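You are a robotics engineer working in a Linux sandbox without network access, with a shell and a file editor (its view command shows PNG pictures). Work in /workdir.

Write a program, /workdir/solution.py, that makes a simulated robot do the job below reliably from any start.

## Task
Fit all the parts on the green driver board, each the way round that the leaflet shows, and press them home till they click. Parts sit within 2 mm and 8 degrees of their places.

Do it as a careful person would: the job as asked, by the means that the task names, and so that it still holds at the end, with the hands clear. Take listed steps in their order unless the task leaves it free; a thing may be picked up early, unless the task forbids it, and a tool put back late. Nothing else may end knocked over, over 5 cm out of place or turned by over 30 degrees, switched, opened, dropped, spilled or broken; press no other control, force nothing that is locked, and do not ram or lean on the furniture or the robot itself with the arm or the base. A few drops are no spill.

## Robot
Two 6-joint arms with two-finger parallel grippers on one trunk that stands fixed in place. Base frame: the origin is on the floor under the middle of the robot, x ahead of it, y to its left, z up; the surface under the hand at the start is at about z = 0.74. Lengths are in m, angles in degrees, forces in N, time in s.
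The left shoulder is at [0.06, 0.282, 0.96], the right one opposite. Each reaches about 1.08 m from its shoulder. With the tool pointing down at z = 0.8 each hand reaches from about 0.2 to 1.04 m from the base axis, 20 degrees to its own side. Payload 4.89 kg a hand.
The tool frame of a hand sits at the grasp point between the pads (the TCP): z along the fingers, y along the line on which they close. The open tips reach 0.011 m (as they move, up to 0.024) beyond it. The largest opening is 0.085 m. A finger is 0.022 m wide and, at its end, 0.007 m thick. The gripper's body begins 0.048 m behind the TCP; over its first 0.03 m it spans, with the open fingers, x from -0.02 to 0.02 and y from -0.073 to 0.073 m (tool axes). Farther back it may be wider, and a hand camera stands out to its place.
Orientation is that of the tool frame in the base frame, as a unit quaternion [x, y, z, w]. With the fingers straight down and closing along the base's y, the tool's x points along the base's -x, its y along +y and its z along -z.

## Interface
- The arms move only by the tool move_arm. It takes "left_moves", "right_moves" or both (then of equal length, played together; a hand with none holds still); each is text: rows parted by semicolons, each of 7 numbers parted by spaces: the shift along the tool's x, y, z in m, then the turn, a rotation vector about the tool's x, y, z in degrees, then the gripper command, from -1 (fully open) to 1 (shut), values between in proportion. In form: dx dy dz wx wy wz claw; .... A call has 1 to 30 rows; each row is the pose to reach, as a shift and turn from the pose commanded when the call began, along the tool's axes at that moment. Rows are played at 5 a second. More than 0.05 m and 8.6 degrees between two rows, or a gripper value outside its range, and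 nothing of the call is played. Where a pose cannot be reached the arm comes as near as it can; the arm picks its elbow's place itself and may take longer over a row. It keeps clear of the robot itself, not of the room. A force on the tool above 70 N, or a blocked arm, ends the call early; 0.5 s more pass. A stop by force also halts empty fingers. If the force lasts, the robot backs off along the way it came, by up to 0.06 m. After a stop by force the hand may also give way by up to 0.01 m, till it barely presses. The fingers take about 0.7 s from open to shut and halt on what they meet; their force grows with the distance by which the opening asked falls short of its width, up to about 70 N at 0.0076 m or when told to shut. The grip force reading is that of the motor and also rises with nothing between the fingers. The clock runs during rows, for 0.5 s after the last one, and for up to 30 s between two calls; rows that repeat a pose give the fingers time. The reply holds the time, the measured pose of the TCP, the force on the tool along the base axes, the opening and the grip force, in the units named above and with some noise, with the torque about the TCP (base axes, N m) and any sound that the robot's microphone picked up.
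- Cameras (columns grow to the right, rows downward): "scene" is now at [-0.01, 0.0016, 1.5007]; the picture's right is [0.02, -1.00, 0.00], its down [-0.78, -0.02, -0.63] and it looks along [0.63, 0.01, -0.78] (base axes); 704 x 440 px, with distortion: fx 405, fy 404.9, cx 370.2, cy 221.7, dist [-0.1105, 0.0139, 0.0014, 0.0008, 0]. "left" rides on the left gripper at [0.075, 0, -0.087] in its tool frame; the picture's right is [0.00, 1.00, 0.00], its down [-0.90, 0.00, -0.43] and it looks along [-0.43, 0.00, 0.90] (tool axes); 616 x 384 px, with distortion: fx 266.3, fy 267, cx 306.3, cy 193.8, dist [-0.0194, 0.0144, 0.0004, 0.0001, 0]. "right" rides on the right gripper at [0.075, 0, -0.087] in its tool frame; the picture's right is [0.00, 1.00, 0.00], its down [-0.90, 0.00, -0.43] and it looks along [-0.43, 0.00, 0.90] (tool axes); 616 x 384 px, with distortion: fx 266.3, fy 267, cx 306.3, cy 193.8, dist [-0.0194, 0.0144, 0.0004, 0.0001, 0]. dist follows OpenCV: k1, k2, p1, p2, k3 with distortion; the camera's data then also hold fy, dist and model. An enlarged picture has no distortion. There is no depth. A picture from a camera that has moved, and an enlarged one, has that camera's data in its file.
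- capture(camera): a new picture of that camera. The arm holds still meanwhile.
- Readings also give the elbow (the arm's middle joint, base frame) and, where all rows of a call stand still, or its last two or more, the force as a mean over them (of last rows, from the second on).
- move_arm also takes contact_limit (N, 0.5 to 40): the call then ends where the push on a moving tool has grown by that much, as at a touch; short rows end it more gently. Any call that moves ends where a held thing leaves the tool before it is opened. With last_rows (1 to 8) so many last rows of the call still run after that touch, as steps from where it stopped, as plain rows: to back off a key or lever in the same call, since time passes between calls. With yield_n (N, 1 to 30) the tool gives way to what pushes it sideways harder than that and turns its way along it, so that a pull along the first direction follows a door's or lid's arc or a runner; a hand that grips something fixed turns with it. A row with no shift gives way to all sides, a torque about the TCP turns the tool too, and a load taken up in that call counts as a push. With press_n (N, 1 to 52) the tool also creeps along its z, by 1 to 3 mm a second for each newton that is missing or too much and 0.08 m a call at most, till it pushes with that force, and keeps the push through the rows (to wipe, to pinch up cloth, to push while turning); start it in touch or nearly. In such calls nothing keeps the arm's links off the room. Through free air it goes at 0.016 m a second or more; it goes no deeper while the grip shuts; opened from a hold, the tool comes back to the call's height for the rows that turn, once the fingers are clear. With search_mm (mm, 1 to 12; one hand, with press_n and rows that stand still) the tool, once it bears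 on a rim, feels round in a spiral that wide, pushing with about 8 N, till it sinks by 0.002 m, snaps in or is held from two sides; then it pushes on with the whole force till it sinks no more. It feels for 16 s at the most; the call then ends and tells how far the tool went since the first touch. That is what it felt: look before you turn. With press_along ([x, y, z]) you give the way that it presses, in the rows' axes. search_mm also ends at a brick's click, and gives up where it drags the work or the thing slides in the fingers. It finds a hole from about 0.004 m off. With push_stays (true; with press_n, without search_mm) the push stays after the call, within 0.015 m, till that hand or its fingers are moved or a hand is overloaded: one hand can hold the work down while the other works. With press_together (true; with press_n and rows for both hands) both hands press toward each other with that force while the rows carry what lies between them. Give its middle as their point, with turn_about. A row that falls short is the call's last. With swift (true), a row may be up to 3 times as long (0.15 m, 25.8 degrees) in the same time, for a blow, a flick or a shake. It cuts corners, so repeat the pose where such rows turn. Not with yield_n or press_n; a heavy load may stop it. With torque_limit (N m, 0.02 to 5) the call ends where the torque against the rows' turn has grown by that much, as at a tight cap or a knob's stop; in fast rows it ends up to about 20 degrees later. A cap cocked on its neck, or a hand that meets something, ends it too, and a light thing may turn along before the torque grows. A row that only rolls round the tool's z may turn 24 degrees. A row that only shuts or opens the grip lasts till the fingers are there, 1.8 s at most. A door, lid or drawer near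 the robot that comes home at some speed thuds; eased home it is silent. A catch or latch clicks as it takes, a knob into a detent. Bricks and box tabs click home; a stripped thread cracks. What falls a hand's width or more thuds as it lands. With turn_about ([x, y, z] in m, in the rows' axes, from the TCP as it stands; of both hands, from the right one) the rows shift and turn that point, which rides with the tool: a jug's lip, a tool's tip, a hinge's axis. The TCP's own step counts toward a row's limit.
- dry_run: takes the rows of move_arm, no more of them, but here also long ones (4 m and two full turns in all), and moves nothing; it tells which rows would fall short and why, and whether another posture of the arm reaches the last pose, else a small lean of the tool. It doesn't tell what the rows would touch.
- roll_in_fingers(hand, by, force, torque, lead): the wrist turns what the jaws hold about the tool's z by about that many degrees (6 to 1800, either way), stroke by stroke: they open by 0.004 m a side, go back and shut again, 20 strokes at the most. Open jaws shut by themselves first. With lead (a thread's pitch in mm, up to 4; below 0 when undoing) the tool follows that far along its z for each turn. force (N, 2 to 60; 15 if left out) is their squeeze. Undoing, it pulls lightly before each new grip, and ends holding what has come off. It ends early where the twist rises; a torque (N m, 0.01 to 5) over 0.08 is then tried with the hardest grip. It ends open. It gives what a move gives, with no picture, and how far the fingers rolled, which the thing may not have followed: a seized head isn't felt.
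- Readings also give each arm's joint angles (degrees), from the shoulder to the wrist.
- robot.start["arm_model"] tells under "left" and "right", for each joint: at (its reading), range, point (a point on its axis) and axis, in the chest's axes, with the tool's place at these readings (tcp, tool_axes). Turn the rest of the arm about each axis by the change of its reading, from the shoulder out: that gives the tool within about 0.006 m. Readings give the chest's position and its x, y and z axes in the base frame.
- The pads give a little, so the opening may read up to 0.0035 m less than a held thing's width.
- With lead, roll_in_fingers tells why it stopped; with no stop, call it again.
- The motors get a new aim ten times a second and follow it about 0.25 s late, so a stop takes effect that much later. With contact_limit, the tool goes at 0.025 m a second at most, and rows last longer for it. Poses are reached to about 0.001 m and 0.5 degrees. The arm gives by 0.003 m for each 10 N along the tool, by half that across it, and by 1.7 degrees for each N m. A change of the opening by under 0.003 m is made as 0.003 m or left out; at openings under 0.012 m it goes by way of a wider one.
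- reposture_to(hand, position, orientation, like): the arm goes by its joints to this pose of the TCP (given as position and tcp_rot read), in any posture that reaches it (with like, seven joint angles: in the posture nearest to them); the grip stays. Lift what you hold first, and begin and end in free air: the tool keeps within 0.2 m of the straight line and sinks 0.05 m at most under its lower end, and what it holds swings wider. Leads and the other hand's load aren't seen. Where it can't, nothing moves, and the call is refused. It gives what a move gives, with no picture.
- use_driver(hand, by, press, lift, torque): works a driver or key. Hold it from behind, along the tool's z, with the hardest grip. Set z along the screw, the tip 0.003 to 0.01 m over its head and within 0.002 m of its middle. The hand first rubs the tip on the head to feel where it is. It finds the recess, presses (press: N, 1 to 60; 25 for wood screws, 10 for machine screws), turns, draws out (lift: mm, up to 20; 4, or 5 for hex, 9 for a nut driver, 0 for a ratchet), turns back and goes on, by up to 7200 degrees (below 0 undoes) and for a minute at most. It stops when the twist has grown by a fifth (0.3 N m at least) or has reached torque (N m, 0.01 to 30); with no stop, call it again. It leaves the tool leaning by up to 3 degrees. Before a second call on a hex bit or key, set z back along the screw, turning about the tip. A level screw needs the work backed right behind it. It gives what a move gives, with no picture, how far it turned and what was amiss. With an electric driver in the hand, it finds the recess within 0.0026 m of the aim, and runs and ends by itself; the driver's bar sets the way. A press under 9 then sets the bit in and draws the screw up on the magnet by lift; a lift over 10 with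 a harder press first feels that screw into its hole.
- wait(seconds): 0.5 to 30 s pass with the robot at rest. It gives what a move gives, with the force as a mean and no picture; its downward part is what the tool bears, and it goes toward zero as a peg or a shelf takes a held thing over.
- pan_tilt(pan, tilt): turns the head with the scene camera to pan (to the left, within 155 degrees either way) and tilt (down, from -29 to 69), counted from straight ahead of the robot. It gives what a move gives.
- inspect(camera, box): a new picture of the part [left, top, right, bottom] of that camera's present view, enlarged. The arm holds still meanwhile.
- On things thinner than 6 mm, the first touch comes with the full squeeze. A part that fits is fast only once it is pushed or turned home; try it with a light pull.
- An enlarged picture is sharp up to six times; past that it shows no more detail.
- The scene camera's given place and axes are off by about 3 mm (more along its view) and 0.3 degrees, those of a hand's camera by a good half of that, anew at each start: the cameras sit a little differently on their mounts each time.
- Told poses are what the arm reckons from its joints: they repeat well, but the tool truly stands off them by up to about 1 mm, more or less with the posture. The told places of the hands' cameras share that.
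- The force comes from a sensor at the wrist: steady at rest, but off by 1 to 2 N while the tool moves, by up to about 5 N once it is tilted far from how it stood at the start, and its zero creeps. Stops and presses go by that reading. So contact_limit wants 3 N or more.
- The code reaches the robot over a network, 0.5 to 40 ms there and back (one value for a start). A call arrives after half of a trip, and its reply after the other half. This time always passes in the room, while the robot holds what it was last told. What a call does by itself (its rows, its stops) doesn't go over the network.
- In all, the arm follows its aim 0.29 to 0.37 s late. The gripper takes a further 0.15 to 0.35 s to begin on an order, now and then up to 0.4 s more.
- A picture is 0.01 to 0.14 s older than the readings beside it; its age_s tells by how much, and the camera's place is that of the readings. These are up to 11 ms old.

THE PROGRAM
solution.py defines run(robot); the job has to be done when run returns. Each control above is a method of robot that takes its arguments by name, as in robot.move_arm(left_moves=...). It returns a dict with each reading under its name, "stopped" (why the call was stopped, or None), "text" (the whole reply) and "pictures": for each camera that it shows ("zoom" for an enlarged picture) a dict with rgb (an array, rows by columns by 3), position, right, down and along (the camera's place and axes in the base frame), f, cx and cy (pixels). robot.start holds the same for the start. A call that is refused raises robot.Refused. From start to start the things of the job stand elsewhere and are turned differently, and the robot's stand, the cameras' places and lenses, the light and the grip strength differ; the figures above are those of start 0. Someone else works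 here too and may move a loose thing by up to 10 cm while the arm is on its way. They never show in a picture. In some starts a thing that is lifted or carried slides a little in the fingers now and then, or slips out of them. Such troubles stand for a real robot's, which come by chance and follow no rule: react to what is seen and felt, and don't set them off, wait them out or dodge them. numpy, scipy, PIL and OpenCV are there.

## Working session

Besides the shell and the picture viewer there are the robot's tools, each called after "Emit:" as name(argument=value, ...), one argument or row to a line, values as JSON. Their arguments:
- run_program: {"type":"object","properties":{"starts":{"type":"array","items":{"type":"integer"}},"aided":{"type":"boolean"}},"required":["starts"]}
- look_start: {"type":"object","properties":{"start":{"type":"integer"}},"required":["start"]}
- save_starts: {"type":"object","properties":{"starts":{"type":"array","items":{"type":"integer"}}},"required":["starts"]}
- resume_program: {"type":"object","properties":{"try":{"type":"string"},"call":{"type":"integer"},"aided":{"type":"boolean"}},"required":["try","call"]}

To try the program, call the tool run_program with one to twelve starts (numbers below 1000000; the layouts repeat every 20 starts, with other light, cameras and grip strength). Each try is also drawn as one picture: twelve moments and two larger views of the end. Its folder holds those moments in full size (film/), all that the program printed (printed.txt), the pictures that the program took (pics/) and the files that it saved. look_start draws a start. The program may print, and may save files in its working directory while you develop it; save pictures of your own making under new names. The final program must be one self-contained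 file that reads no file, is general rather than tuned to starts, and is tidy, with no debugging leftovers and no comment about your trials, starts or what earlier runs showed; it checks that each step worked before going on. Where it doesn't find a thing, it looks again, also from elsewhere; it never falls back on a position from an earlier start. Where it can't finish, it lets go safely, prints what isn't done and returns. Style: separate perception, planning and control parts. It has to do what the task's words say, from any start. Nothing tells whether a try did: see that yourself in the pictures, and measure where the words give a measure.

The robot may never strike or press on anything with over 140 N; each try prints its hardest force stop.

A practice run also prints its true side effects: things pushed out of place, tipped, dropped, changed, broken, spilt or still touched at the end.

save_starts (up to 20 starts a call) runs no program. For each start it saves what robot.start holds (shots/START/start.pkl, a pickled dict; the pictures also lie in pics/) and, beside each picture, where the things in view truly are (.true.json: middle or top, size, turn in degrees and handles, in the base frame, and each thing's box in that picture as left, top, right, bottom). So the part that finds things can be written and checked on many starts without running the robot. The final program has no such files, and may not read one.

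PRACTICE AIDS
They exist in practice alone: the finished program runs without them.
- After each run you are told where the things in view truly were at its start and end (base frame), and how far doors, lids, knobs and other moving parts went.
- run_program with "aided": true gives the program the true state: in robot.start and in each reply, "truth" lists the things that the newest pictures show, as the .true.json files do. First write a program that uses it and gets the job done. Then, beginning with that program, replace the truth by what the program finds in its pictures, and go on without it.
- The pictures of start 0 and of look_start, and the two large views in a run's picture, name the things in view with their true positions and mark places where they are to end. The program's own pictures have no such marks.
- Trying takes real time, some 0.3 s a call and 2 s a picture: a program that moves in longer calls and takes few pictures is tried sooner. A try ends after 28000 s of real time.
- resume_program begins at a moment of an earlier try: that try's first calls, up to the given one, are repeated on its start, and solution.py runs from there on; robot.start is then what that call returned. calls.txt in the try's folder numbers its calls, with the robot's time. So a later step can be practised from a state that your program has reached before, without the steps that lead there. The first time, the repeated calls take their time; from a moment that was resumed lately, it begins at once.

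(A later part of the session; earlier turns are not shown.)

View /workdir/tmp/a.png

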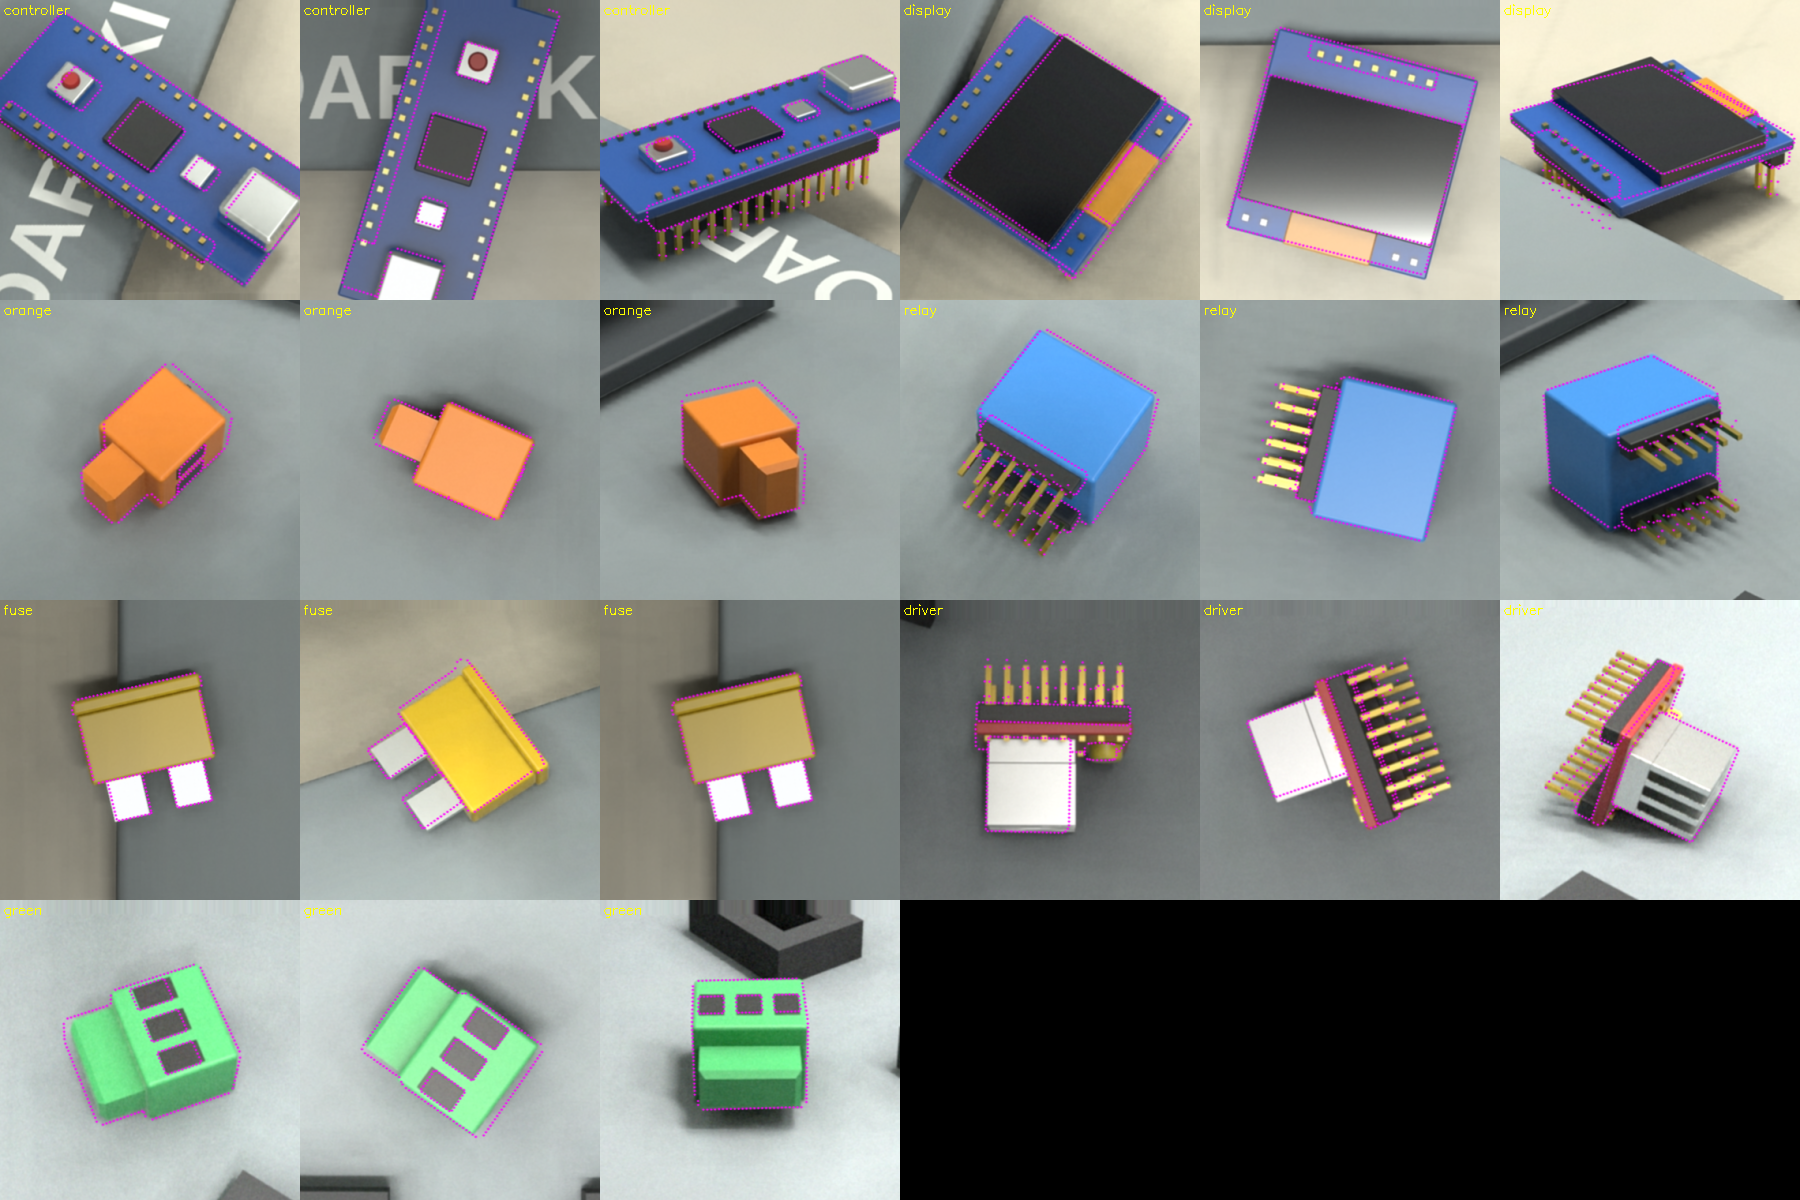

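```bash
cd /workdir && ls -la . src dev && cat src/a_geometry.py src/b_shapes.py
```

```text
.:
total 48
drwxr-xr-x  9 agent agent 4096 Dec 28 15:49 .
drwxr-xr-x 22 root  root  4096 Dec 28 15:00 ..
drwxr-xr-x  2 agent agent 4096 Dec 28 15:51 dev
drwxr-xr-x  2 agent agent 4096 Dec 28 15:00 pics
drwxr-xr-x 20 agent agent 4096 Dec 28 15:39 runs
drwxr-xr-x 22 agent agent 4096 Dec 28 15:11 shots
-rw-r--r--  1 agent agent 5434 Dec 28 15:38 solution.py
drwxr-xr-x  2 agent agent 4096 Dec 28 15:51 src
drwxr-xr-x  3 agent agent 4096 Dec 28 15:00 start0
drwxr-xr-x  2 agent agent 4096 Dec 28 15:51 tmp

dev:
total 68
drwxr-xr-x 2 agent agent 4096 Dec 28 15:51 .
drwxr-xr-x 9 agent agent 4096 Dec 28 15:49 ..
-rw-r--r-- 1 agent agent 2666 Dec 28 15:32 base0.py
-rw-r--r-- 1 agent agent  589 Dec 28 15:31 crop.py
-rw-r--r-- 1 agent agent  140 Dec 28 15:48 data.py
-rw-r--r-- 1 agent agent  883 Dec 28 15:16 e1.py
-rw-r--r-- 1 agent agent  575 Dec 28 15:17 e2.py
-rw-r--r-- 1 agent agent 1058 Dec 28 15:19 e3.py
-rw-r--r-- 1 agent agent 1447 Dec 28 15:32 e4.py
-rw-r--r-- 1 agent agent 2768 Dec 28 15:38 e5.py
-rw-r--r-- 1 agent agent 2335 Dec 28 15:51 fitp.py
-rw-r--r-- 1 agent agent  116 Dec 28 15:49 lib.py
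-rw-r--r-- 1 agent agent  702 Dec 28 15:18 mont.py
-rw-r--r-- 1 agent agent 3078 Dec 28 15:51 params.py
-rw-r--r-- 1 agent agent 1161 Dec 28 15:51 t1.py
-rw-r--r-- 1 agent agent 1220 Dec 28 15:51 t2.py
-rw-r--r-- 1 agent agent 1513 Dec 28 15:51 util.py

src:
total 32
drwxr-xr-x 2 agent agent  4096 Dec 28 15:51 .
drwxr-xr-x 9 agent agent  4096 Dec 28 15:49 ..
-rw-r--r-- 1 agent agent  2598 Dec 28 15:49 a_geometry.py
-rw-r--r-- 1 agent agent  2807 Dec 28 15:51 b_shapes.py
-rw-r--r-- 1 agent agent 13896 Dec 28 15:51 d_vision.py
"""Fit all the parts on the driver board, in the leaflet's order, and press each home.

Lengths are in mm and angles in degrees; only the Arm class talks metres to the robot.
A pose is a 4 x 4 matrix.  The board's frame has x to the right and y away as the leaflet
shows it, and z up from the table.  A part's frame is parallel to it when the part is fitted,
with z = 0 at the tips of its pins.
"""
import itertools
from dataclasses import dataclass, field

import cv2
import numpy as np
from scipy.spatial import ConvexHull
from scipy.spatial.transform import Rotation

cv2.setNumThreads(1)


# ======================================================================================
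# Geometry
# ======================================================================================

X, Y, Z = np.eye(3)


def turn(axis, degrees):
    """Pose that turns about an axis through the origin."""
    pose = np.eye(4)
    pose[:3, :3] = cv2.Rodrigues(unit(axis) * np.radians(degrees))[0]
    return pose


def shift(*offset):
    pose = np.eye(4)
    pose[:3, 3] = np.hstack(offset)
    return pose


def frame(x_axis, y_axis, z_axis, origin=(0, 0, 0)):
    pose = np.eye(4)
    pose[:3] = np.column_stack([x_axis, y_axis, z_axis, origin])
    return pose


def inverse(pose):
    back = np.eye(4)
    back[:3, :3] = pose[:3, :3].T
    back[:3, 3] = -pose[:3, :3].T @ pose[:3, 3]
    return back


def apply(pose, points):
    return np.asarray(points, float) @ pose[:3, :3].T + pose[:3, 3]


def unit(vector):
    vector = np.asarray(vector, float)
    return vector / max(np.linalg.norm(vector), 1e-12)


def angle_between(a, b):
    return float(np.degrees(np.arccos(np.clip(unit(a) @ unit(b), -1, 1))))


def turn_between(a, b):
    """Rotation vector that takes pose a to pose b, in a's axes."""
    return Rotation.from_matrix(a[:3, :3].T @ b[:3, :3]).as_rotvec(degrees=True)


def align(a, b):
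    """The smallest turn that takes direction a to direction b."""
    axis = np.cross(a, b)
    if np.linalg.norm(axis) < 1e-9:
        axis = np.cross(a, X if abs(unit(a)[0]) < 0.9 else Y)
    return turn(axis, angle_between(a, b))


def about(point, pose):
    """The same turn, made about a point."""
    return shift(point) @ pose @ shift(-np.asarray(point, float))


def blend(a, b, share):
    """The pose that share of the way from a to b."""
    vector = turn_between(a, b)
    pose = a @ turn(vector, np.linalg.norm(vector) * share)
    pose[:3, 3] = a[:3, 3] + (b[:3, 3] - a[:3, 3]) * share
    return pose


def ramp(value, low, high):
    return np.clip((value - low) / (high - low), 0, 1)


# ======================================================================================
# Shapes: the parts, the board and the fingers as unions of convex solids
# ======================================================================================

PALE, DARK, BLUE, RED, GREEN, ORANGE, YELLOW = range(7)
CORNERS = np.array(list(itertools.product((-0.5, 0.5), repeat=3)))


@dataclass
class Solid:
    points: np.ndarray
    colour: int
    rounding: float = 0.0

    @property
    def bounds(self):
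        return np.array([self.points.min(0) - self.rounding, self.points.max(0) + self.rounding])


def block(colour, x, y, width, depth, bottom, top, rounding=0.0):
    size = np.array([width, depth, top - bottom]) - 2 * rounding
    return Solid(CORNERS * size + (x, y, (bottom + top) / 2), colour, rounding)


def disc(colour, x, y, diameter, bottom, top, rounding=0.0):
    angles = np.linspace(0, 2 * np.pi, 20, endpoint=False)
    radius = diameter / 2 - rounding
    return Solid(np.array([(x + radius * np.cos(a), y + radius * np.sin(a), z)
                           for z in (bottom + rounding, top - rounding) for a in angles]), colour, rounding)


def header(x, y, count, along):
    """A row of pins under its black strip."""
    pins = [np.array([x, y, 0]) + along * 2.54 * (i - (count - 1) / 2) for i in range(count)]
    width, depth, _ = 2.5 + along * (2.54 * count - 2.5)
    return [block(DARK, x, y, width, depth, 6, 8.5)] + [block(YELLOW, *p[:2], 0.64, 0.64, 0, 6) for p in pins]


class Shape:
    """Solids that move together."""

    def __init__(self, solids):
        self.solids = solids
        self.points = np.vstack([s.points for s in solids])
        self.starts = np.cumsum([0] + [len(s.points) for s in solids])
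        self.boxes = np.array([s.bounds for s in solids])
        self.colours = np.array([s.colour for s in solids])
        self.roundings = np.array([s.rounding for s in solids])
        self.slender = np.sort(self.boxes[:, 1] - self.boxes[:, 0])[:, 1] < 1.2
        self.low, self.high = self.boxes[:, 0].min(0), self.boxes[:, 1].max(0)
        self.middle = (self.low + self.high) / 2
        self.radius = np.linalg.norm(self.high - self.low) / 2
        # Two solids are drawn in the order that the plane between them gives.
        gaps = self.boxes[None, :, 0] - self.boxes[:, None, 1]
        apart = np.maximum(gaps, gaps.transpose(1, 0, 2))
        self.split_axis = np.where(apart[..., 2] > -0.01, 2, apart.argmax(2))
        first, second = np.indices(self.split_axis.shape)
        self.split_below = gaps[first, second, self.split_axis] > gaps[second, first, self.split_axis]
        self.split_at = np.where(self.split_below, self.boxes[first, 1, self.split_axis],
                                 self.boxes[second, 1, self.split_axis])
```

```bash
cd /workdir && cat src/d_vision.py
```

```text
# ======================================================================================
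# Perception: fitting known shapes to pictures
# ======================================================================================

HUES = {BLUE: (196, 240), RED: (-18, 11), GREEN: (105, 160), ORANGE: (14, 35), YELLOW: (38, 64)}


def colour_maps(rgb):
    """For each colour, how well each pixel matches it (0 to 1)."""
    hue, _, value = cv2.split(cv2.cvtColor(rgb, cv2.COLOR_RGB2HSV))
    saturation = (value - rgb.min(2)) / (value + 8)
    maps = np.zeros((7,) + value.shape, np.float32)
    for colour, (low, high) in HUES.items():
        off = np.abs((hue - (low + high) / 2 + 180) % 360 - 180) - (high - low) / 2
        least = 0.33 if colour in (ORANGE, YELLOW) else 0.22
        maps[colour] = ramp(off, 9, 0) * ramp(saturation, least, least + 0.14)
    plain = 1 - maps.max(0)
    maps[DARK] = plain * ramp(value / np.percentile(value, 65), 0.7, 0.45)
    maps[PALE] = plain - maps[DARK]
    return maps


class Layer:
    """A picture at one resolution, with its pinhole camera."""

    def __init__(self, rgb, camera, f, centre):
        self.rgb, self.camera, self.f, self.centre = rgb, camera, f, np.asarray(centre, float)
        self.size = np.array(rgb.shape[1::-1])
        self._maps = None
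        self._reduced = {1: self}

    @property
    def maps(self):
        if self._maps is None:
            self._maps = colour_maps(self.rgb)
        return self._maps

    def reduced(self, factor):
        if factor not in self._reduced:
            width, height = self.size // factor
            rgb = cv2.resize(self.rgb[:height * factor, :width * factor], (width, height), interpolation=cv2.INTER_AREA)
            self._reduced[factor] = Layer(rgb, self.camera, self.f / factor, (self.centre + 0.5) / factor - 0.5)
        return self._reduced[factor]

    def at_grain(self, grain, point):
        """The layer whose pixels are about grain mm wide at a point."""
        return self.reduced(max(1, round(grain / self.grain(point))))

    def grain(self, point):
        return np.linalg.norm(point - self.camera[:3, 3]) / self.f

    def project(self, points):
        local = apply(inverse(self.camera), points)
        return local[..., :2] / np.maximum(local[..., 2:], 1) * self.f + self.centre

    def ray(self, pixel):
        return unit(self.camera[:3, :3] @ np.append((pixel - self.centre) / self.f, 1))

    def on_level(self, pixel, height):
        ray = self.ray(pixel)
        return self.camera[:3, 3] + ray * (height - self.camera[2, 3]) / ray[2]

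    def shows(self, pixels, border=0):
        return np.all((pixels >= border) & (pixels <= self.size - 1 - border), axis=-1)


def draw(shape, pose, layer, size=None, corner=(0, 0)):
    """Picture of which solid shows where (-1 for none), and each solid's outline as point numbers."""
    pixels = (layer.project(apply(pose, shape.points)) - corner).astype(np.float32)
    eye = apply(inverse(pose), layer.camera[:3, 3])
    behind = (eye[shape.split_axis] > shape.split_at) == shape.split_below
    width, height = layer.size if size is None else size
    canvas = np.full((height, width), -1, np.int16)
    fixed = np.round(pixels * 16).astype(np.int32)
    low, high = (bound.reduceat(pixels, shape.starts[:-1]) for bound in (np.minimum, np.maximum))
    shown = np.all((high >= 0) & (low < (width, height)), axis=1)
    overlap = np.all((low[:, None] < high[None]) & (low[None] < high[:, None]), axis=2)
    behind &= overlap & shown
    np.fill_diagonal(behind, False)
    outlines = {}
    scale = 1 / layer.grain(apply(pose, shape.middle))
    while shown.any():
        covered = behind[shown].sum(0)
        for index in np.flatnonzero(shown & (covered == covered[shown].min())):
            first, last = shape.starts[index:index + 2]
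            outline = first + cv2.convexHull(pixels[first:last], returnPoints=False)[:, 0]
            cv2.fillConvexPoly(canvas, fixed[outline], int(index), shift=4)
            border = round(2 * shape.roundings[index] * scale - 1)
            if border > 1:
                cv2.polylines(canvas, [fixed[outline]], True, int(index), border, shift=4)
            outlines[index] = outline
            shown[index] = False
    return canvas, outlines


def sample(image, pixels):
    pixels = pixels.astype(np.float32)
    return cv2.remap(image, pixels[..., 0], pixels[..., 1], cv2.INTER_LINEAR, borderMode=cv2.BORDER_REPLICATE)


@dataclass
class Edges:
    """Points on a shape's visible outlines, and how far along its normal the picture shows each."""
    points: np.ndarray
    normals: np.ndarray
    offsets: np.ndarray
    strengths: np.ndarray
    solids: np.ndarray


def outline_points(shape, pose, layer, fine):
    """Visible outline points: places, pixels, outward normals, their solids and the colours outside."""
    canvas, outlines = draw(shape, pose, layer)
    sides = [(a, b, index) for index, outline in outlines.items() if fine or not shape.slender[index]
             for a, b in zip(outline, np.roll(outline, -1))]
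    if not sides:
        return None
    first, second, solids = np.array(sides).T
    corners = apply(pose, shape.points)
    corner_pixels = layer.project(corners)
    along = corner_pixels[second] - corner_pixels[first]
    lengths = np.linalg.norm(along, axis=1)
    counts = np.round(lengths / np.where(shape.slender[solids], 20, 5 if fine else 2.5) + 0.2).astype(int)
    side = np.repeat(np.arange(len(counts)), counts)
    share = ((np.arange(len(side)) - np.repeat(np.cumsum(counts) - counts, counts) + 0.5) / counts[side])[:, None]
    points = corners[first[side]] * (1 - share) + corners[second[side]] * share
    normals = along[side][:, ::-1] * (1, -1) / lengths[side, None]
    solids = solids[side]
    depths = apply(inverse(layer.camera), points)[:, 2]
    pixels = layer.project(points) + normals * (shape.roundings[solids] * layer.f / depths)[:, None]
    inside, outside = (canvas[tuple(np.clip(np.round(pixels + step * normals), 0, layer.size - 1).astype(int).T[::-1])]
                       for step in (-1.5, 2))
    beyond = np.where(outside < 0, -1, shape.colours[outside])
    keep = layer.shows(pixels, 3) & (inside == solids) & (beyond != shape.colours[solids])
    return (points[keep], pixels[keep], normals[keep], solids[keep], beyond[keep]) if keep.any() else None


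def find_edges(shape, pose, layer, reach, fine):
    """Look along each outline normal, up to reach pixels, for the edge that the shape predicts there."""
    found = outline_points(shape, pose, layer, fine)
    if found is None:
        return None
    points, pixels, normals, solids, beyond = found
    width = 2
    steps = np.arange(-reach - width, reach + width) + 0.5
    lines = pixels[:, None] + steps[None, :, None] * normals[:, None]

    def two_sides(profile):
        sums = np.cumsum(np.insert(profile, 0, 0, axis=1), axis=1) / width
        means = sums[:, width:] - sums[:, :-width]
        return means[:, :-width], means[:, width:]

    inner, outer = two_sides(sample(layer.rgb, lines))
    contrast = np.linalg.norm(inner - outer, axis=2) / ((inner + outer).mean(2) + 20)
    own, other = np.zeros((2,) + lines.shape[:2], np.float32)
    for colour in np.unique(np.append(shape.colours[solids], beyond[beyond >= 0])):
        profile = sample(layer.maps[colour], lines)
        own[shape.colours[solids] == colour] = profile[shape.colours[solids] == colour]
        other[beyond == colour] = profile[beyond == colour]
    (own_in, own_out), (other_in, other_out) = two_sides(own), two_sides(other)
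    fitting = 0.15 + 0.35 * own_in + 0.5 * np.clip(own_in - own_out + other_out - other_in, -1, 1)
    response = np.tanh(2 * contrast) * np.maximum(fitting, 0)
    places = np.arange(-reach, reach + 1)
    best = np.clip((response * np.exp(-0.7 * (places / reach) ** 2)).argmax(1), 1, 2 * reach - 1)
    rows = np.arange(len(best))
    before, peak, after = (contrast[rows, best + i] for i in (-1, 0, 1))
    fraction = np.clip(0.5 * (after - before) / np.maximum(2 * peak - before - after, 1e-6), -1, 1)
    return Edges(points, normals, places[best] + fraction, response[rows, best], solids)


def edge_slopes(edges, layer, pivot):
    """How each edge's offset (mm) answers to a shift and to a turn (radians) of the shape about a pivot."""
    local = apply(inverse(layer.camera), edges.points)
    lean = -(edges.normals * local[:, :2]).sum(1) / local[:, 2]
    slopes = np.column_stack([edges.normals, lean]) @ layer.camera[:3, :3].T
    return np.hstack([slopes, np.cross(edges.points - pivot, slopes)]), edges.offsets * local[:, 2] / layer.f


WIDE_FIT = ((0.7, 7, 4), (0.35, 5, 3), (0.12, 5, 3))
NEAR_FIT = ((0.35, 7, 3), (0.12, 5, 3))


def fit_pose(shape, pose, views, stages=WIDE_FIT, slack=(20, 20, 20, 40, 40, 40), pivot=None):
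    """Move a pose till the shape's outlines lie on the pictures' edges.

    Stages are (pixel size in mm, reach in pixels, rounds).  Slack is how far the given pose may
    be off along and about the base axes.
    """
    local_pivot = shape.middle if pivot is None else apply(inverse(pose), pivot)
    stiffness = np.diag(1 / np.square(np.array(slack) * ([1] * 3 + [np.pi / 180] * 3)))
    moved = np.zeros(6)
    for grain, reach, rounds in stages:
        for _ in range(rounds):
            centre = apply(pose, local_pivot)
            slopes, offsets, weights = [], [], []
            for view in views:
                layer = view.at_grain(grain, centre)
                edges = find_edges(shape, pose, layer, reach, fine=grain < 0.3)
                if edges is not None:
                    slope, offset = edge_slopes(edges, layer, centre)
                    slopes.append(slope), offsets.append(offset), weights.append(edges.strengths)
            if not slopes:
                return pose
            slopes, offsets, weights = np.vstack(slopes), np.hstack(offsets), np.hstack(weights)
            step = np.zeros(6)
            for spread in grain * np.array([reach, reach / 2, 2, 1.5]):
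                trust = weights / (1 + ((offsets - slopes @ step) / spread) ** 2) / (6 * grain) ** 2
                step = np.linalg.solve(slopes.T @ (slopes * trust[:, None]) + stiffness,
                                       slopes.T @ (offsets * trust) - stiffness @ moved)
            moved += step
            pose = shift(step[:3]) @ about(centre, turn(step[3:], np.degrees(np.linalg.norm(step[3:])))) @ pose
    return pose


def colour_gain(layer, colour):
    """What a pixel adds to a fit if the shape puts this colour there."""
    if colour == PALE:
        return 1.1 * layer.maps[PALE] - 1
    return (2 * layer.maps[colour] - 1) * (0.6 if colour == DARK else 1)


def rate_pose(shape, pose, views):
    """How well the pictures bear a pose out: (evidence to rank poses by, quality from 0 to 1)."""
    centre = apply(pose, shape.middle)
    evidence, quality = 0.0, []
    for view in views:
        layer = view.at_grain(0.2, centre)
        grain = layer.grain(centre)
        canvas, _ = draw(shape, pose, layer)
        edges = find_edges(shape, pose, layer, 4, fine=True)
        if edges is None:
            return -np.inf, 0.0
        colours = np.where(canvas < 0, -1, shape.colours[canvas])
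        support = np.exp(-(edges.offsets * grain / max(0.3, 1.3 * grain)) ** 2) * ramp(edges.strengths, 0.03, 0.15)
        evidence += grain ** 2 * sum(colour_gain(layer, c)[colours == c].sum() for c in np.unique(shape.colours))
        evidence += 5 * grain * (support - 0.4).sum()
        match = sum(layer.maps[c][colours == c].sum() for c in np.unique(shape.colours)) / (colours >= 0).sum()
        quality.append(support.mean() * ramp(match, 0.2, 0.6))
    return evidence / len(views), float(np.mean(quality))


def meeting_point(origins, rays):
    """The point nearest to some rays, and its distance from them."""
    flats = [np.eye(3) - np.outer(ray, ray) for ray in rays]
    point = np.linalg.solve(sum(flats), sum(flat @ origin for flat, origin in zip(flats, origins)))
    return point, max(np.linalg.norm(flat @ (point - origin)) for flat, origin in zip(flats, origins))


def match_attitudes(shape, attitudes, views, guess, reach):
    """Slide the shape's picture, in each attitude, to where it fits best: [(score, pose)], best first."""
    colours = np.unique(shape.colours)
    windows = []
    for view in views:
        layer = view.at_grain(0.65, guess)
        half, play = (int(np.ceil(length / layer.grain(guess))) for length in (shape.radius + 1, reach))
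        pixel = layer.project(guess)
        corner = np.round(pixel).astype(int) - half
        move = np.float32([[1, 0, play - corner[0]], [0, 1, play - corner[1]]])
        gains = cv2.warpAffine(np.dstack([colour_gain(layer, c) for c in colours]), move, (2 * (half + play) + 1,) * 2)
        windows.append((layer, pixel, corner, half, play, gains))
    matches = []
    for attitude in attitudes:
        pose = shift(guess) @ attitude @ shift(-shape.middle)
        score, rays = 0.0, []
        for layer, pixel, corner, half, play, gains in windows:
            canvas, _ = draw(shape, pose, layer, (2 * half + 1,) * 2, corner)
            stencil = (np.where(canvas < 0, -1, shape.colours[canvas])[..., None] == colours).astype(np.float32)
            _, best, _, place = cv2.minMaxLoc(cv2.matchTemplate(gains, stencil, cv2.TM_CCORR))
            score += best * layer.grain(guess) ** 2 / len(views)
            rays.append(layer.ray(pixel + np.array(place) - play))
        if len(views) > 1:
            middle, miss = meeting_point([view.camera[:3, 3] for view in views], rays)
        else:
            middle, miss = views[0].on_level(views[0].project(views[0].camera[:3, 3] + 100 * rays[0]), guess[2]), 0
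        matches.append((score - 8 * miss, shift(middle - guess) @ pose))
    return sorted(matches, key=lambda match: -match[0])
```

```bash
cd /workdir && cat dev/lib.py dev/util.py dev/params.py dev/fitp.py dev/data.py dev/t1.py dev/t2.py
```

```text
import glob,os
for _f in sorted(glob.glob('/workdir/src/[a-z]_*.py')):
    exec(compile(open(_f).read(),_f,'exec'))
from lib import *
import json
def view_of(pic,fix=np.eye(4),bal=(1,1,1)):
    cam=frame(pic['right'],pic['down'],pic['along'],np.array(pic['position'])*1000)
    u,_,vt=np.linalg.svd(cam[:3,:3]); cam[:3,:3]=u@vt
    return Layer(cv2.GaussianBlur(pic['rgb'].astype(np.float32)*np.float32(bal),(0,0),0.7),cam@fix,pic['f'],(pic['cx']-OFF,pic['cy']-OFF))
OFF=0.0
def view_file(f,**k):
    pic=json.load(open(f[:-4]+'.json')); pic['rgb']=cv2.imread(f)[:,:,::-1]; return view_of(pic,**k)
def overlay(shape,pose,view,crop=None,size=None,txt='',gain=None):
    im=view.rgb[:,:,::-1]; im=np.clip(255*(im/max(np.percentile(im,99.5),100))**0.8,0,255).astype(np.uint8).copy()
    if pose is not None:
        o=outline_points(shape,pose,view,True)
        if o is not None:
            for p in o[1]: cv2.circle(im,(int(p[0]*16),int(p[1]*16)),14,(255,0,255),-1,cv2.LINE_AA,4)
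    if crop:
        c=view.project(apply(pose,shape.middle)) if pose is not None else view.size/2
        im=cv2.getRectSubPix(im,(crop,crop),(float(c[0]),float(c[1])))
    im=im[::-1,::-1].copy()
    if size: im=cv2.resize(im,(size,size*im.shape[0]//im.shape[1]),interpolation=cv2.INTER_AREA)
    cv2.putText(im,txt,(3,14),0,0.45,(0,255,255),1); return im
def sheet(ims,cols,out):
    ims=list(ims)
    while len(ims)%cols: ims.append(ims[0]*0)
    cv2.imwrite(out,np.vstack([np.hstack(ims[i:i+cols]) for i in range(0,len(ims),cols)]))
def atts(ups,n=24): return [turn(Z,a)@align(u,Z) for u in ups for a in np.arange(n)*360/n]
AX=[Z,-Z,X,-X,Y,-Y]
from lib import *
def controller(P):
    return [block(BLUE,P['bx'],0,P['bw'],P['bd'],8.5,P['bt'],0.2),*header(0,P['row'],14,X),*header(0,-P['row'],14,X),
        block(PALE,P['ux'],0,P['uw'],P['ud'],P['bt'],P['ut'],0.5),block(PALE,P['qx'],0,P['qw'],P['qw'],P['bt'],P['qt']),
        block(DARK,P['cx'],0,P['cw'],P['cw'],P['bt'],P['ct']),block(PALE,P['rx'],0,P['rw'],P['rw'],P['bt'],P['rt'])]
controller.P=dict(bx=-2,bw=45,bd=18,bt=10.1,row=7.62,ux=-21,uw=7.5,ud=7.6,ut=14,qx=-11,qw=3.4,qt=11,cx=-1.5,cw=7.5,ct=11.1,rx=10.5,rw=4.6,rt=11.6)
def driver(P):
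    return [block(RED,0,0,P['bw'],P['bd'],8.5,P['bt'],0.2),*header(P['row'],0,8,Y),*header(-P['row'],0,8,Y),
        block(PALE,0,P['hy'],P['hw'],P['hd'],P['bt'],P['ht']),disc(YELLOW,0,P['py'],P['pd'],P['bt'],P['pt'],0.3)]
driver.P=dict(bw=15.5,bd=20.5,bt=10.1,row=6.35,hy=3,hw=9.5,hd=11,ht=22,py=-7,pd=4.4,pt=12)
def display(P):
    return [block(BLUE,0,0,P['bw'],P['bd'],8.5,P['bt'],0.2),*header(0,P['y1'],7,X),*header(P['x2'],P['y2'],2,X),*header(-P['x2'],P['y2'],2,X),
        block(DARK,0,P['gy'],P['gw'],P['gd'],P['bt'],P['gt']),block(ORANGE,0,P['ty'],P['tw'],P['td'],P['bt'],P['tt'])]
display.P=dict(bw=28,bd=28,bt=10.1,y1=12.2,x2=11.2,y2=-12.2,gy=-1,gw=27,gd=17,gt=12,ty=-11.8,tw=12,td=4.4,tt=10.4)
def relay(P):
    return [block(BLUE,0,0,P['w'],P['d'],8.5,P['t'],0.5),*header(P['row'],0,6,Y),*header(-P['row'],0,6,Y)]
relay.P=dict(w=15.5,d=19,t=24,row=6.1)
def fuse(P):
    return [block(YELLOW,0,0,P['w'],P['d'],P['b'],P['m'],0.4),block(YELLOW,0,0,P['cw'],P['cd'],P['m'],P['t'],0.4),
        *[block(PALE,s*P['px'],0,P['pw'],0.8,0,P['b']) for s in (-1,1)]]
fuse.P=dict(w=18,d=4,b=6.5,m=16.7,cw=19,cd=5,t=18.7,px=4.6,pw=5.2)
def plug(P,n,c):
    xs=[(i-(n-1)/2)*P['pitch'] for i in range(n)]
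    return [block(c,0,0,P['w'],P['d'],P['b'],P['t'],0.5),block(c,0,P['ty'],P['tw'],P['td'],0,P['b'],0.4),
        *[block(DARK,x,P['d']/2+0.02,P['ew'],0.04,P['eb'],P['et']) for x in xs],*[disc(PALE,x,P['sy'],P['sd'],P['t'],P['t']+0.2) for x in xs]]
def green(P): return plug(P,3,GREEN)
green.P=dict(w=15.2,d=12,b=7,t=20,ty=0,tw=14,td=6.5,pitch=5.08,ew=3.4,eb=9.5,et=14.5,sy=-1,sd=3.4)
def orange(P): return plug(P,2,ORANGE)
orange.P=dict(green.P,w=10.2,tw=9)
def knob(P):
    return [disc(DARK,0,0,P['d'],0,P['m'],0.4),disc(DARK,0,0,P['d2'],P['m'],P['t'],0.4),disc(PALE,0,0,P['cd'],P['t'],P['t']+0.3)]
knob.P=dict(d=17,m=12,d2=15.6,t=14.7,cd=12.5)
ALL=dict(controller=controller,driver=driver,display=display,relay=relay,fuse=fuse,green=green,orange=orange,knob=knob)
NAMES={'controller module':'controller','red driver module':'driver','display module':'display','blue relay':'relay','yellow blade fuse':'fuse','green terminal plug':'green','orange terminal plug':'orange','black knob':'knob'}
def pads(P,gap=85.1):
    r=P['r']; arc=[(P['hw']-r+r*np.cos(a),P['tip']-r+r*np.sin(a)) for a in np.linspace(0,np.pi/2,5)]+[(P['hw'],P['tip']-30)]
    return [Solid(np.array([(sx*x,s*(gap/2+P['y0']+y),z) for x,z in arc for sx in (-1,1) for y in (0,P['th'])]),DARK) for s in (-1,1)]
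pads.P=dict(r=3.5,hw=11,tip=11,y0=0,th=7.5)
from util import *
def fit_params(build,P,free,obs,stages,slack=(1.5,1.5,1.5,.3,.3,.3),psig=1.0,verbose=True):
    """obs: list of dict(views=[..],pose=,prior=,kw=); each obs has own pose, pulled to prior"""
    P=dict(P); P0=dict(P); n=len(free)
    st=1/np.square(np.array(slack)*([1]*3+[np.pi/180]*3))
    for grain,reach in stages:
        N=n+6*len(obs); rows=[];rs=[];ws=[];pm=np.zeros(N);pw=np.zeros(N)
        pw[:n]=1/psig**2; pm[:n]=[P[k]-P0[k] for k in free]
        cache={}
        for i,o in enumerate(obs):
            kw=o.get('kw',{}); key=str(kw)
            if key not in cache:
                sh=Shape(build(P,**kw)); inner=lambda so:np.array([[s.points.min(0),s.points.max(0)] for s in so])
                cache[key]=(sh,inner(sh.solids),[inner(build(dict(P,**{k:P[k]+0.01}),**kw)) for k in free])
            sh,b0,bs=cache[key]; pose=o['pose']; lp=o.get('pivot',sh.middle); c=apply(pose,lp)
            pw[n+6*i:n+6*i+6]=st
            pm[n+6*i:n+6*i+6]=np.r_[c-apply(o['prior'],lp),Rotation.from_matrix(pose[:3,:3]@o['prior'][:3,:3].T).as_rotvec()]
            for v in o['views']:
                L=v.at_grain(grain,apply(pose,sh.middle)); e=find_edges(sh,pose,L,reach,grain<0.3)
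                if e is None: continue
                J,r=edge_slopes(e,L,c); q=apply(inverse(pose),e.points); b=b0[e.solids]; t=(q-b[:,0])/np.maximum(b[:,1]-b[:,0],1e-6)
                A=np.zeros((len(r),N),np.float32); A[:,n+6*i:n+6*i+6]=J
                for j,bb in enumerate(bs):
                    d=(bb[e.solids]-b)/0.01; A[:,j]=(((d[:,0]*(1-t)+d[:,1]*t)@pose[:3,:3].T)*J[:,:3]).sum(1)
                rows.append(A);rs.append(r);ws.append(e.strengths)
        A=np.vstack(rows);r=np.hstack(rs);w=np.hstack(ws); x=np.zeros(N)
        for sp in grain*np.array([reach,reach/2,2,1.5]):
            tr=w/(1+((r-A@x)/sp)**2)/(3*grain)**2
            x=np.linalg.solve(A.T@(A*tr[:,None])+np.diag(pw),A.T@(r*tr)-pw*pm)
        for j,k in enumerate(free): P[k]+=x[j]
        for i,o in enumerate(obs):
            s=x[n+6*i:n+6*i+6]; c=apply(o['pose'],o.get('pivot',cache[str(o.get('kw',{}))][0].middle))
            o['pose']=shift(s[:3])@about(c,turn(s[3:],np.degrees(np.linalg.norm(s[3:]))))@o['pose']
    if verbose: print('med resid',np.median(np.abs(r)).round(3),{k:round(float(v),2) for k,v in P.items()})
    return P
import pickle,glob,re
def load(s): return pickle.load(open(f'/workdir/runs/008_start{s}/data.pkl','rb'))
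STARTS=[1,4,7,8,10,12,13,15,17,18]
from util import *
from params import *
import time,pickle
P='/workdir/runs/005_start0/'
items=dict(controller=('ctrl',[502,258,755]),display=('disp',[484,167,746]),orange=('orange',[626,207,753]),relay=('relay',[696,218,756]),fuse=('fuse',[705,360,750]),driver=('red',[685,-128,755]),green=('green',[749,-125,754]))
ims=[];out={}
for k,(n,g) in items.items():
    sh=Shape(ALL[k](ALL[k].P)); g=np.array(g,float)
    fs=sorted(glob.glob(P+f'v_{n}_*.png')); vs=[view_file(f) for f in fs]
    two=[v for v,f in zip(vs,fs) if '_25' in f or '_0_0' in f][:2]
    t=time.time(); m=match_attitudes(sh,atts(AX),two,g,10); t1=time.time()-t
    res=[]
    for sc,p in m[:5]:
        p=fit_pose(sh,p,two); res.append((*rate_pose(sh,p,two),sc,p))
    res.sort(key=lambda r:-r[0]); p=res[0][3]
    print(k,round(t1,2),round(time.time()-t,2),[np.round(r[:3],2).tolist() for r in res],apply(p,sh.middle).round(1),angle_between(p[:3,2],Z))
    out[k]=(p,fs)
    ims+=[overlay(sh,p,v,380,300,k) for v in two]
    ims+=[overlay(sh,fit_pose(sh,p,[vs[i]],slack=(1,1,1,1,1,1)),vs[i],380,300,k) for i in (0,)]
sheet(ims,6,'../tmp/a.png'); pickle.dump(out,open('../tmp/p0.pkl','wb'))
from fitp import *
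from params import *
from data import *
obs=[]
for s in STARTS:
    d=load(s)
    for side in ('left','right'):
        es=[e for e in d['log'] if e['tag']=='fingers' and e['side']==side]
        tool=np.eye(4); tool[:3,:3]=es[0]['R']; tool[:3,3]=es[0]['p']*1000
        vs=[view_of(e['pic']) for e in es]
        for v in vs: v.camera=inverse(tool)@v.camera
        sh=Shape(pads(pads.P,es[0]['gap']*1000))
        p=fit_pose(sh,np.eye(4),vs,stages=((0.7,9,4),(0.35,5,3),(0.12,5,3)),slack=(2,2,2,.2,.2,.2),pivot=vs[0].camera[:3,3])
        obs.append(dict(views=vs,pose=p,prior=np.eye(4),pivot=vs[0].camera[:3,3],kw=dict(gap=85.1),s=s,side=side,gap=es[0]['gap']))
P=dict(pads.P)
for r in (2,2.5,3,3.5,4,4.5):
    P['r']=r; P=fit_params(pads,P,['th','hw','y0'],obs,[(0.12,5)]*3,slack=(2,2,2,.2,.2,.2))
for o in obs: print(o['s'],o['side'],o['gap'],o['pivot'].round(1),(apply(o['pose'],o['pivot'])-o['pivot']).round(2),turn_between(np.eye(4),o['pose']).round(2))
D=np.array([np.r_[apply(o['pose'],o['pivot'])-o['pivot'],turn_between(np.eye(4),o['pose'])] for o in obs]); print(D.mean(0),D.std(0))
sh=Shape(pads(P))
sheet([overlay(sh,o['pose'],v) for o in obs[:3] for v in o['views']],3,'../tmp/a.png')
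```

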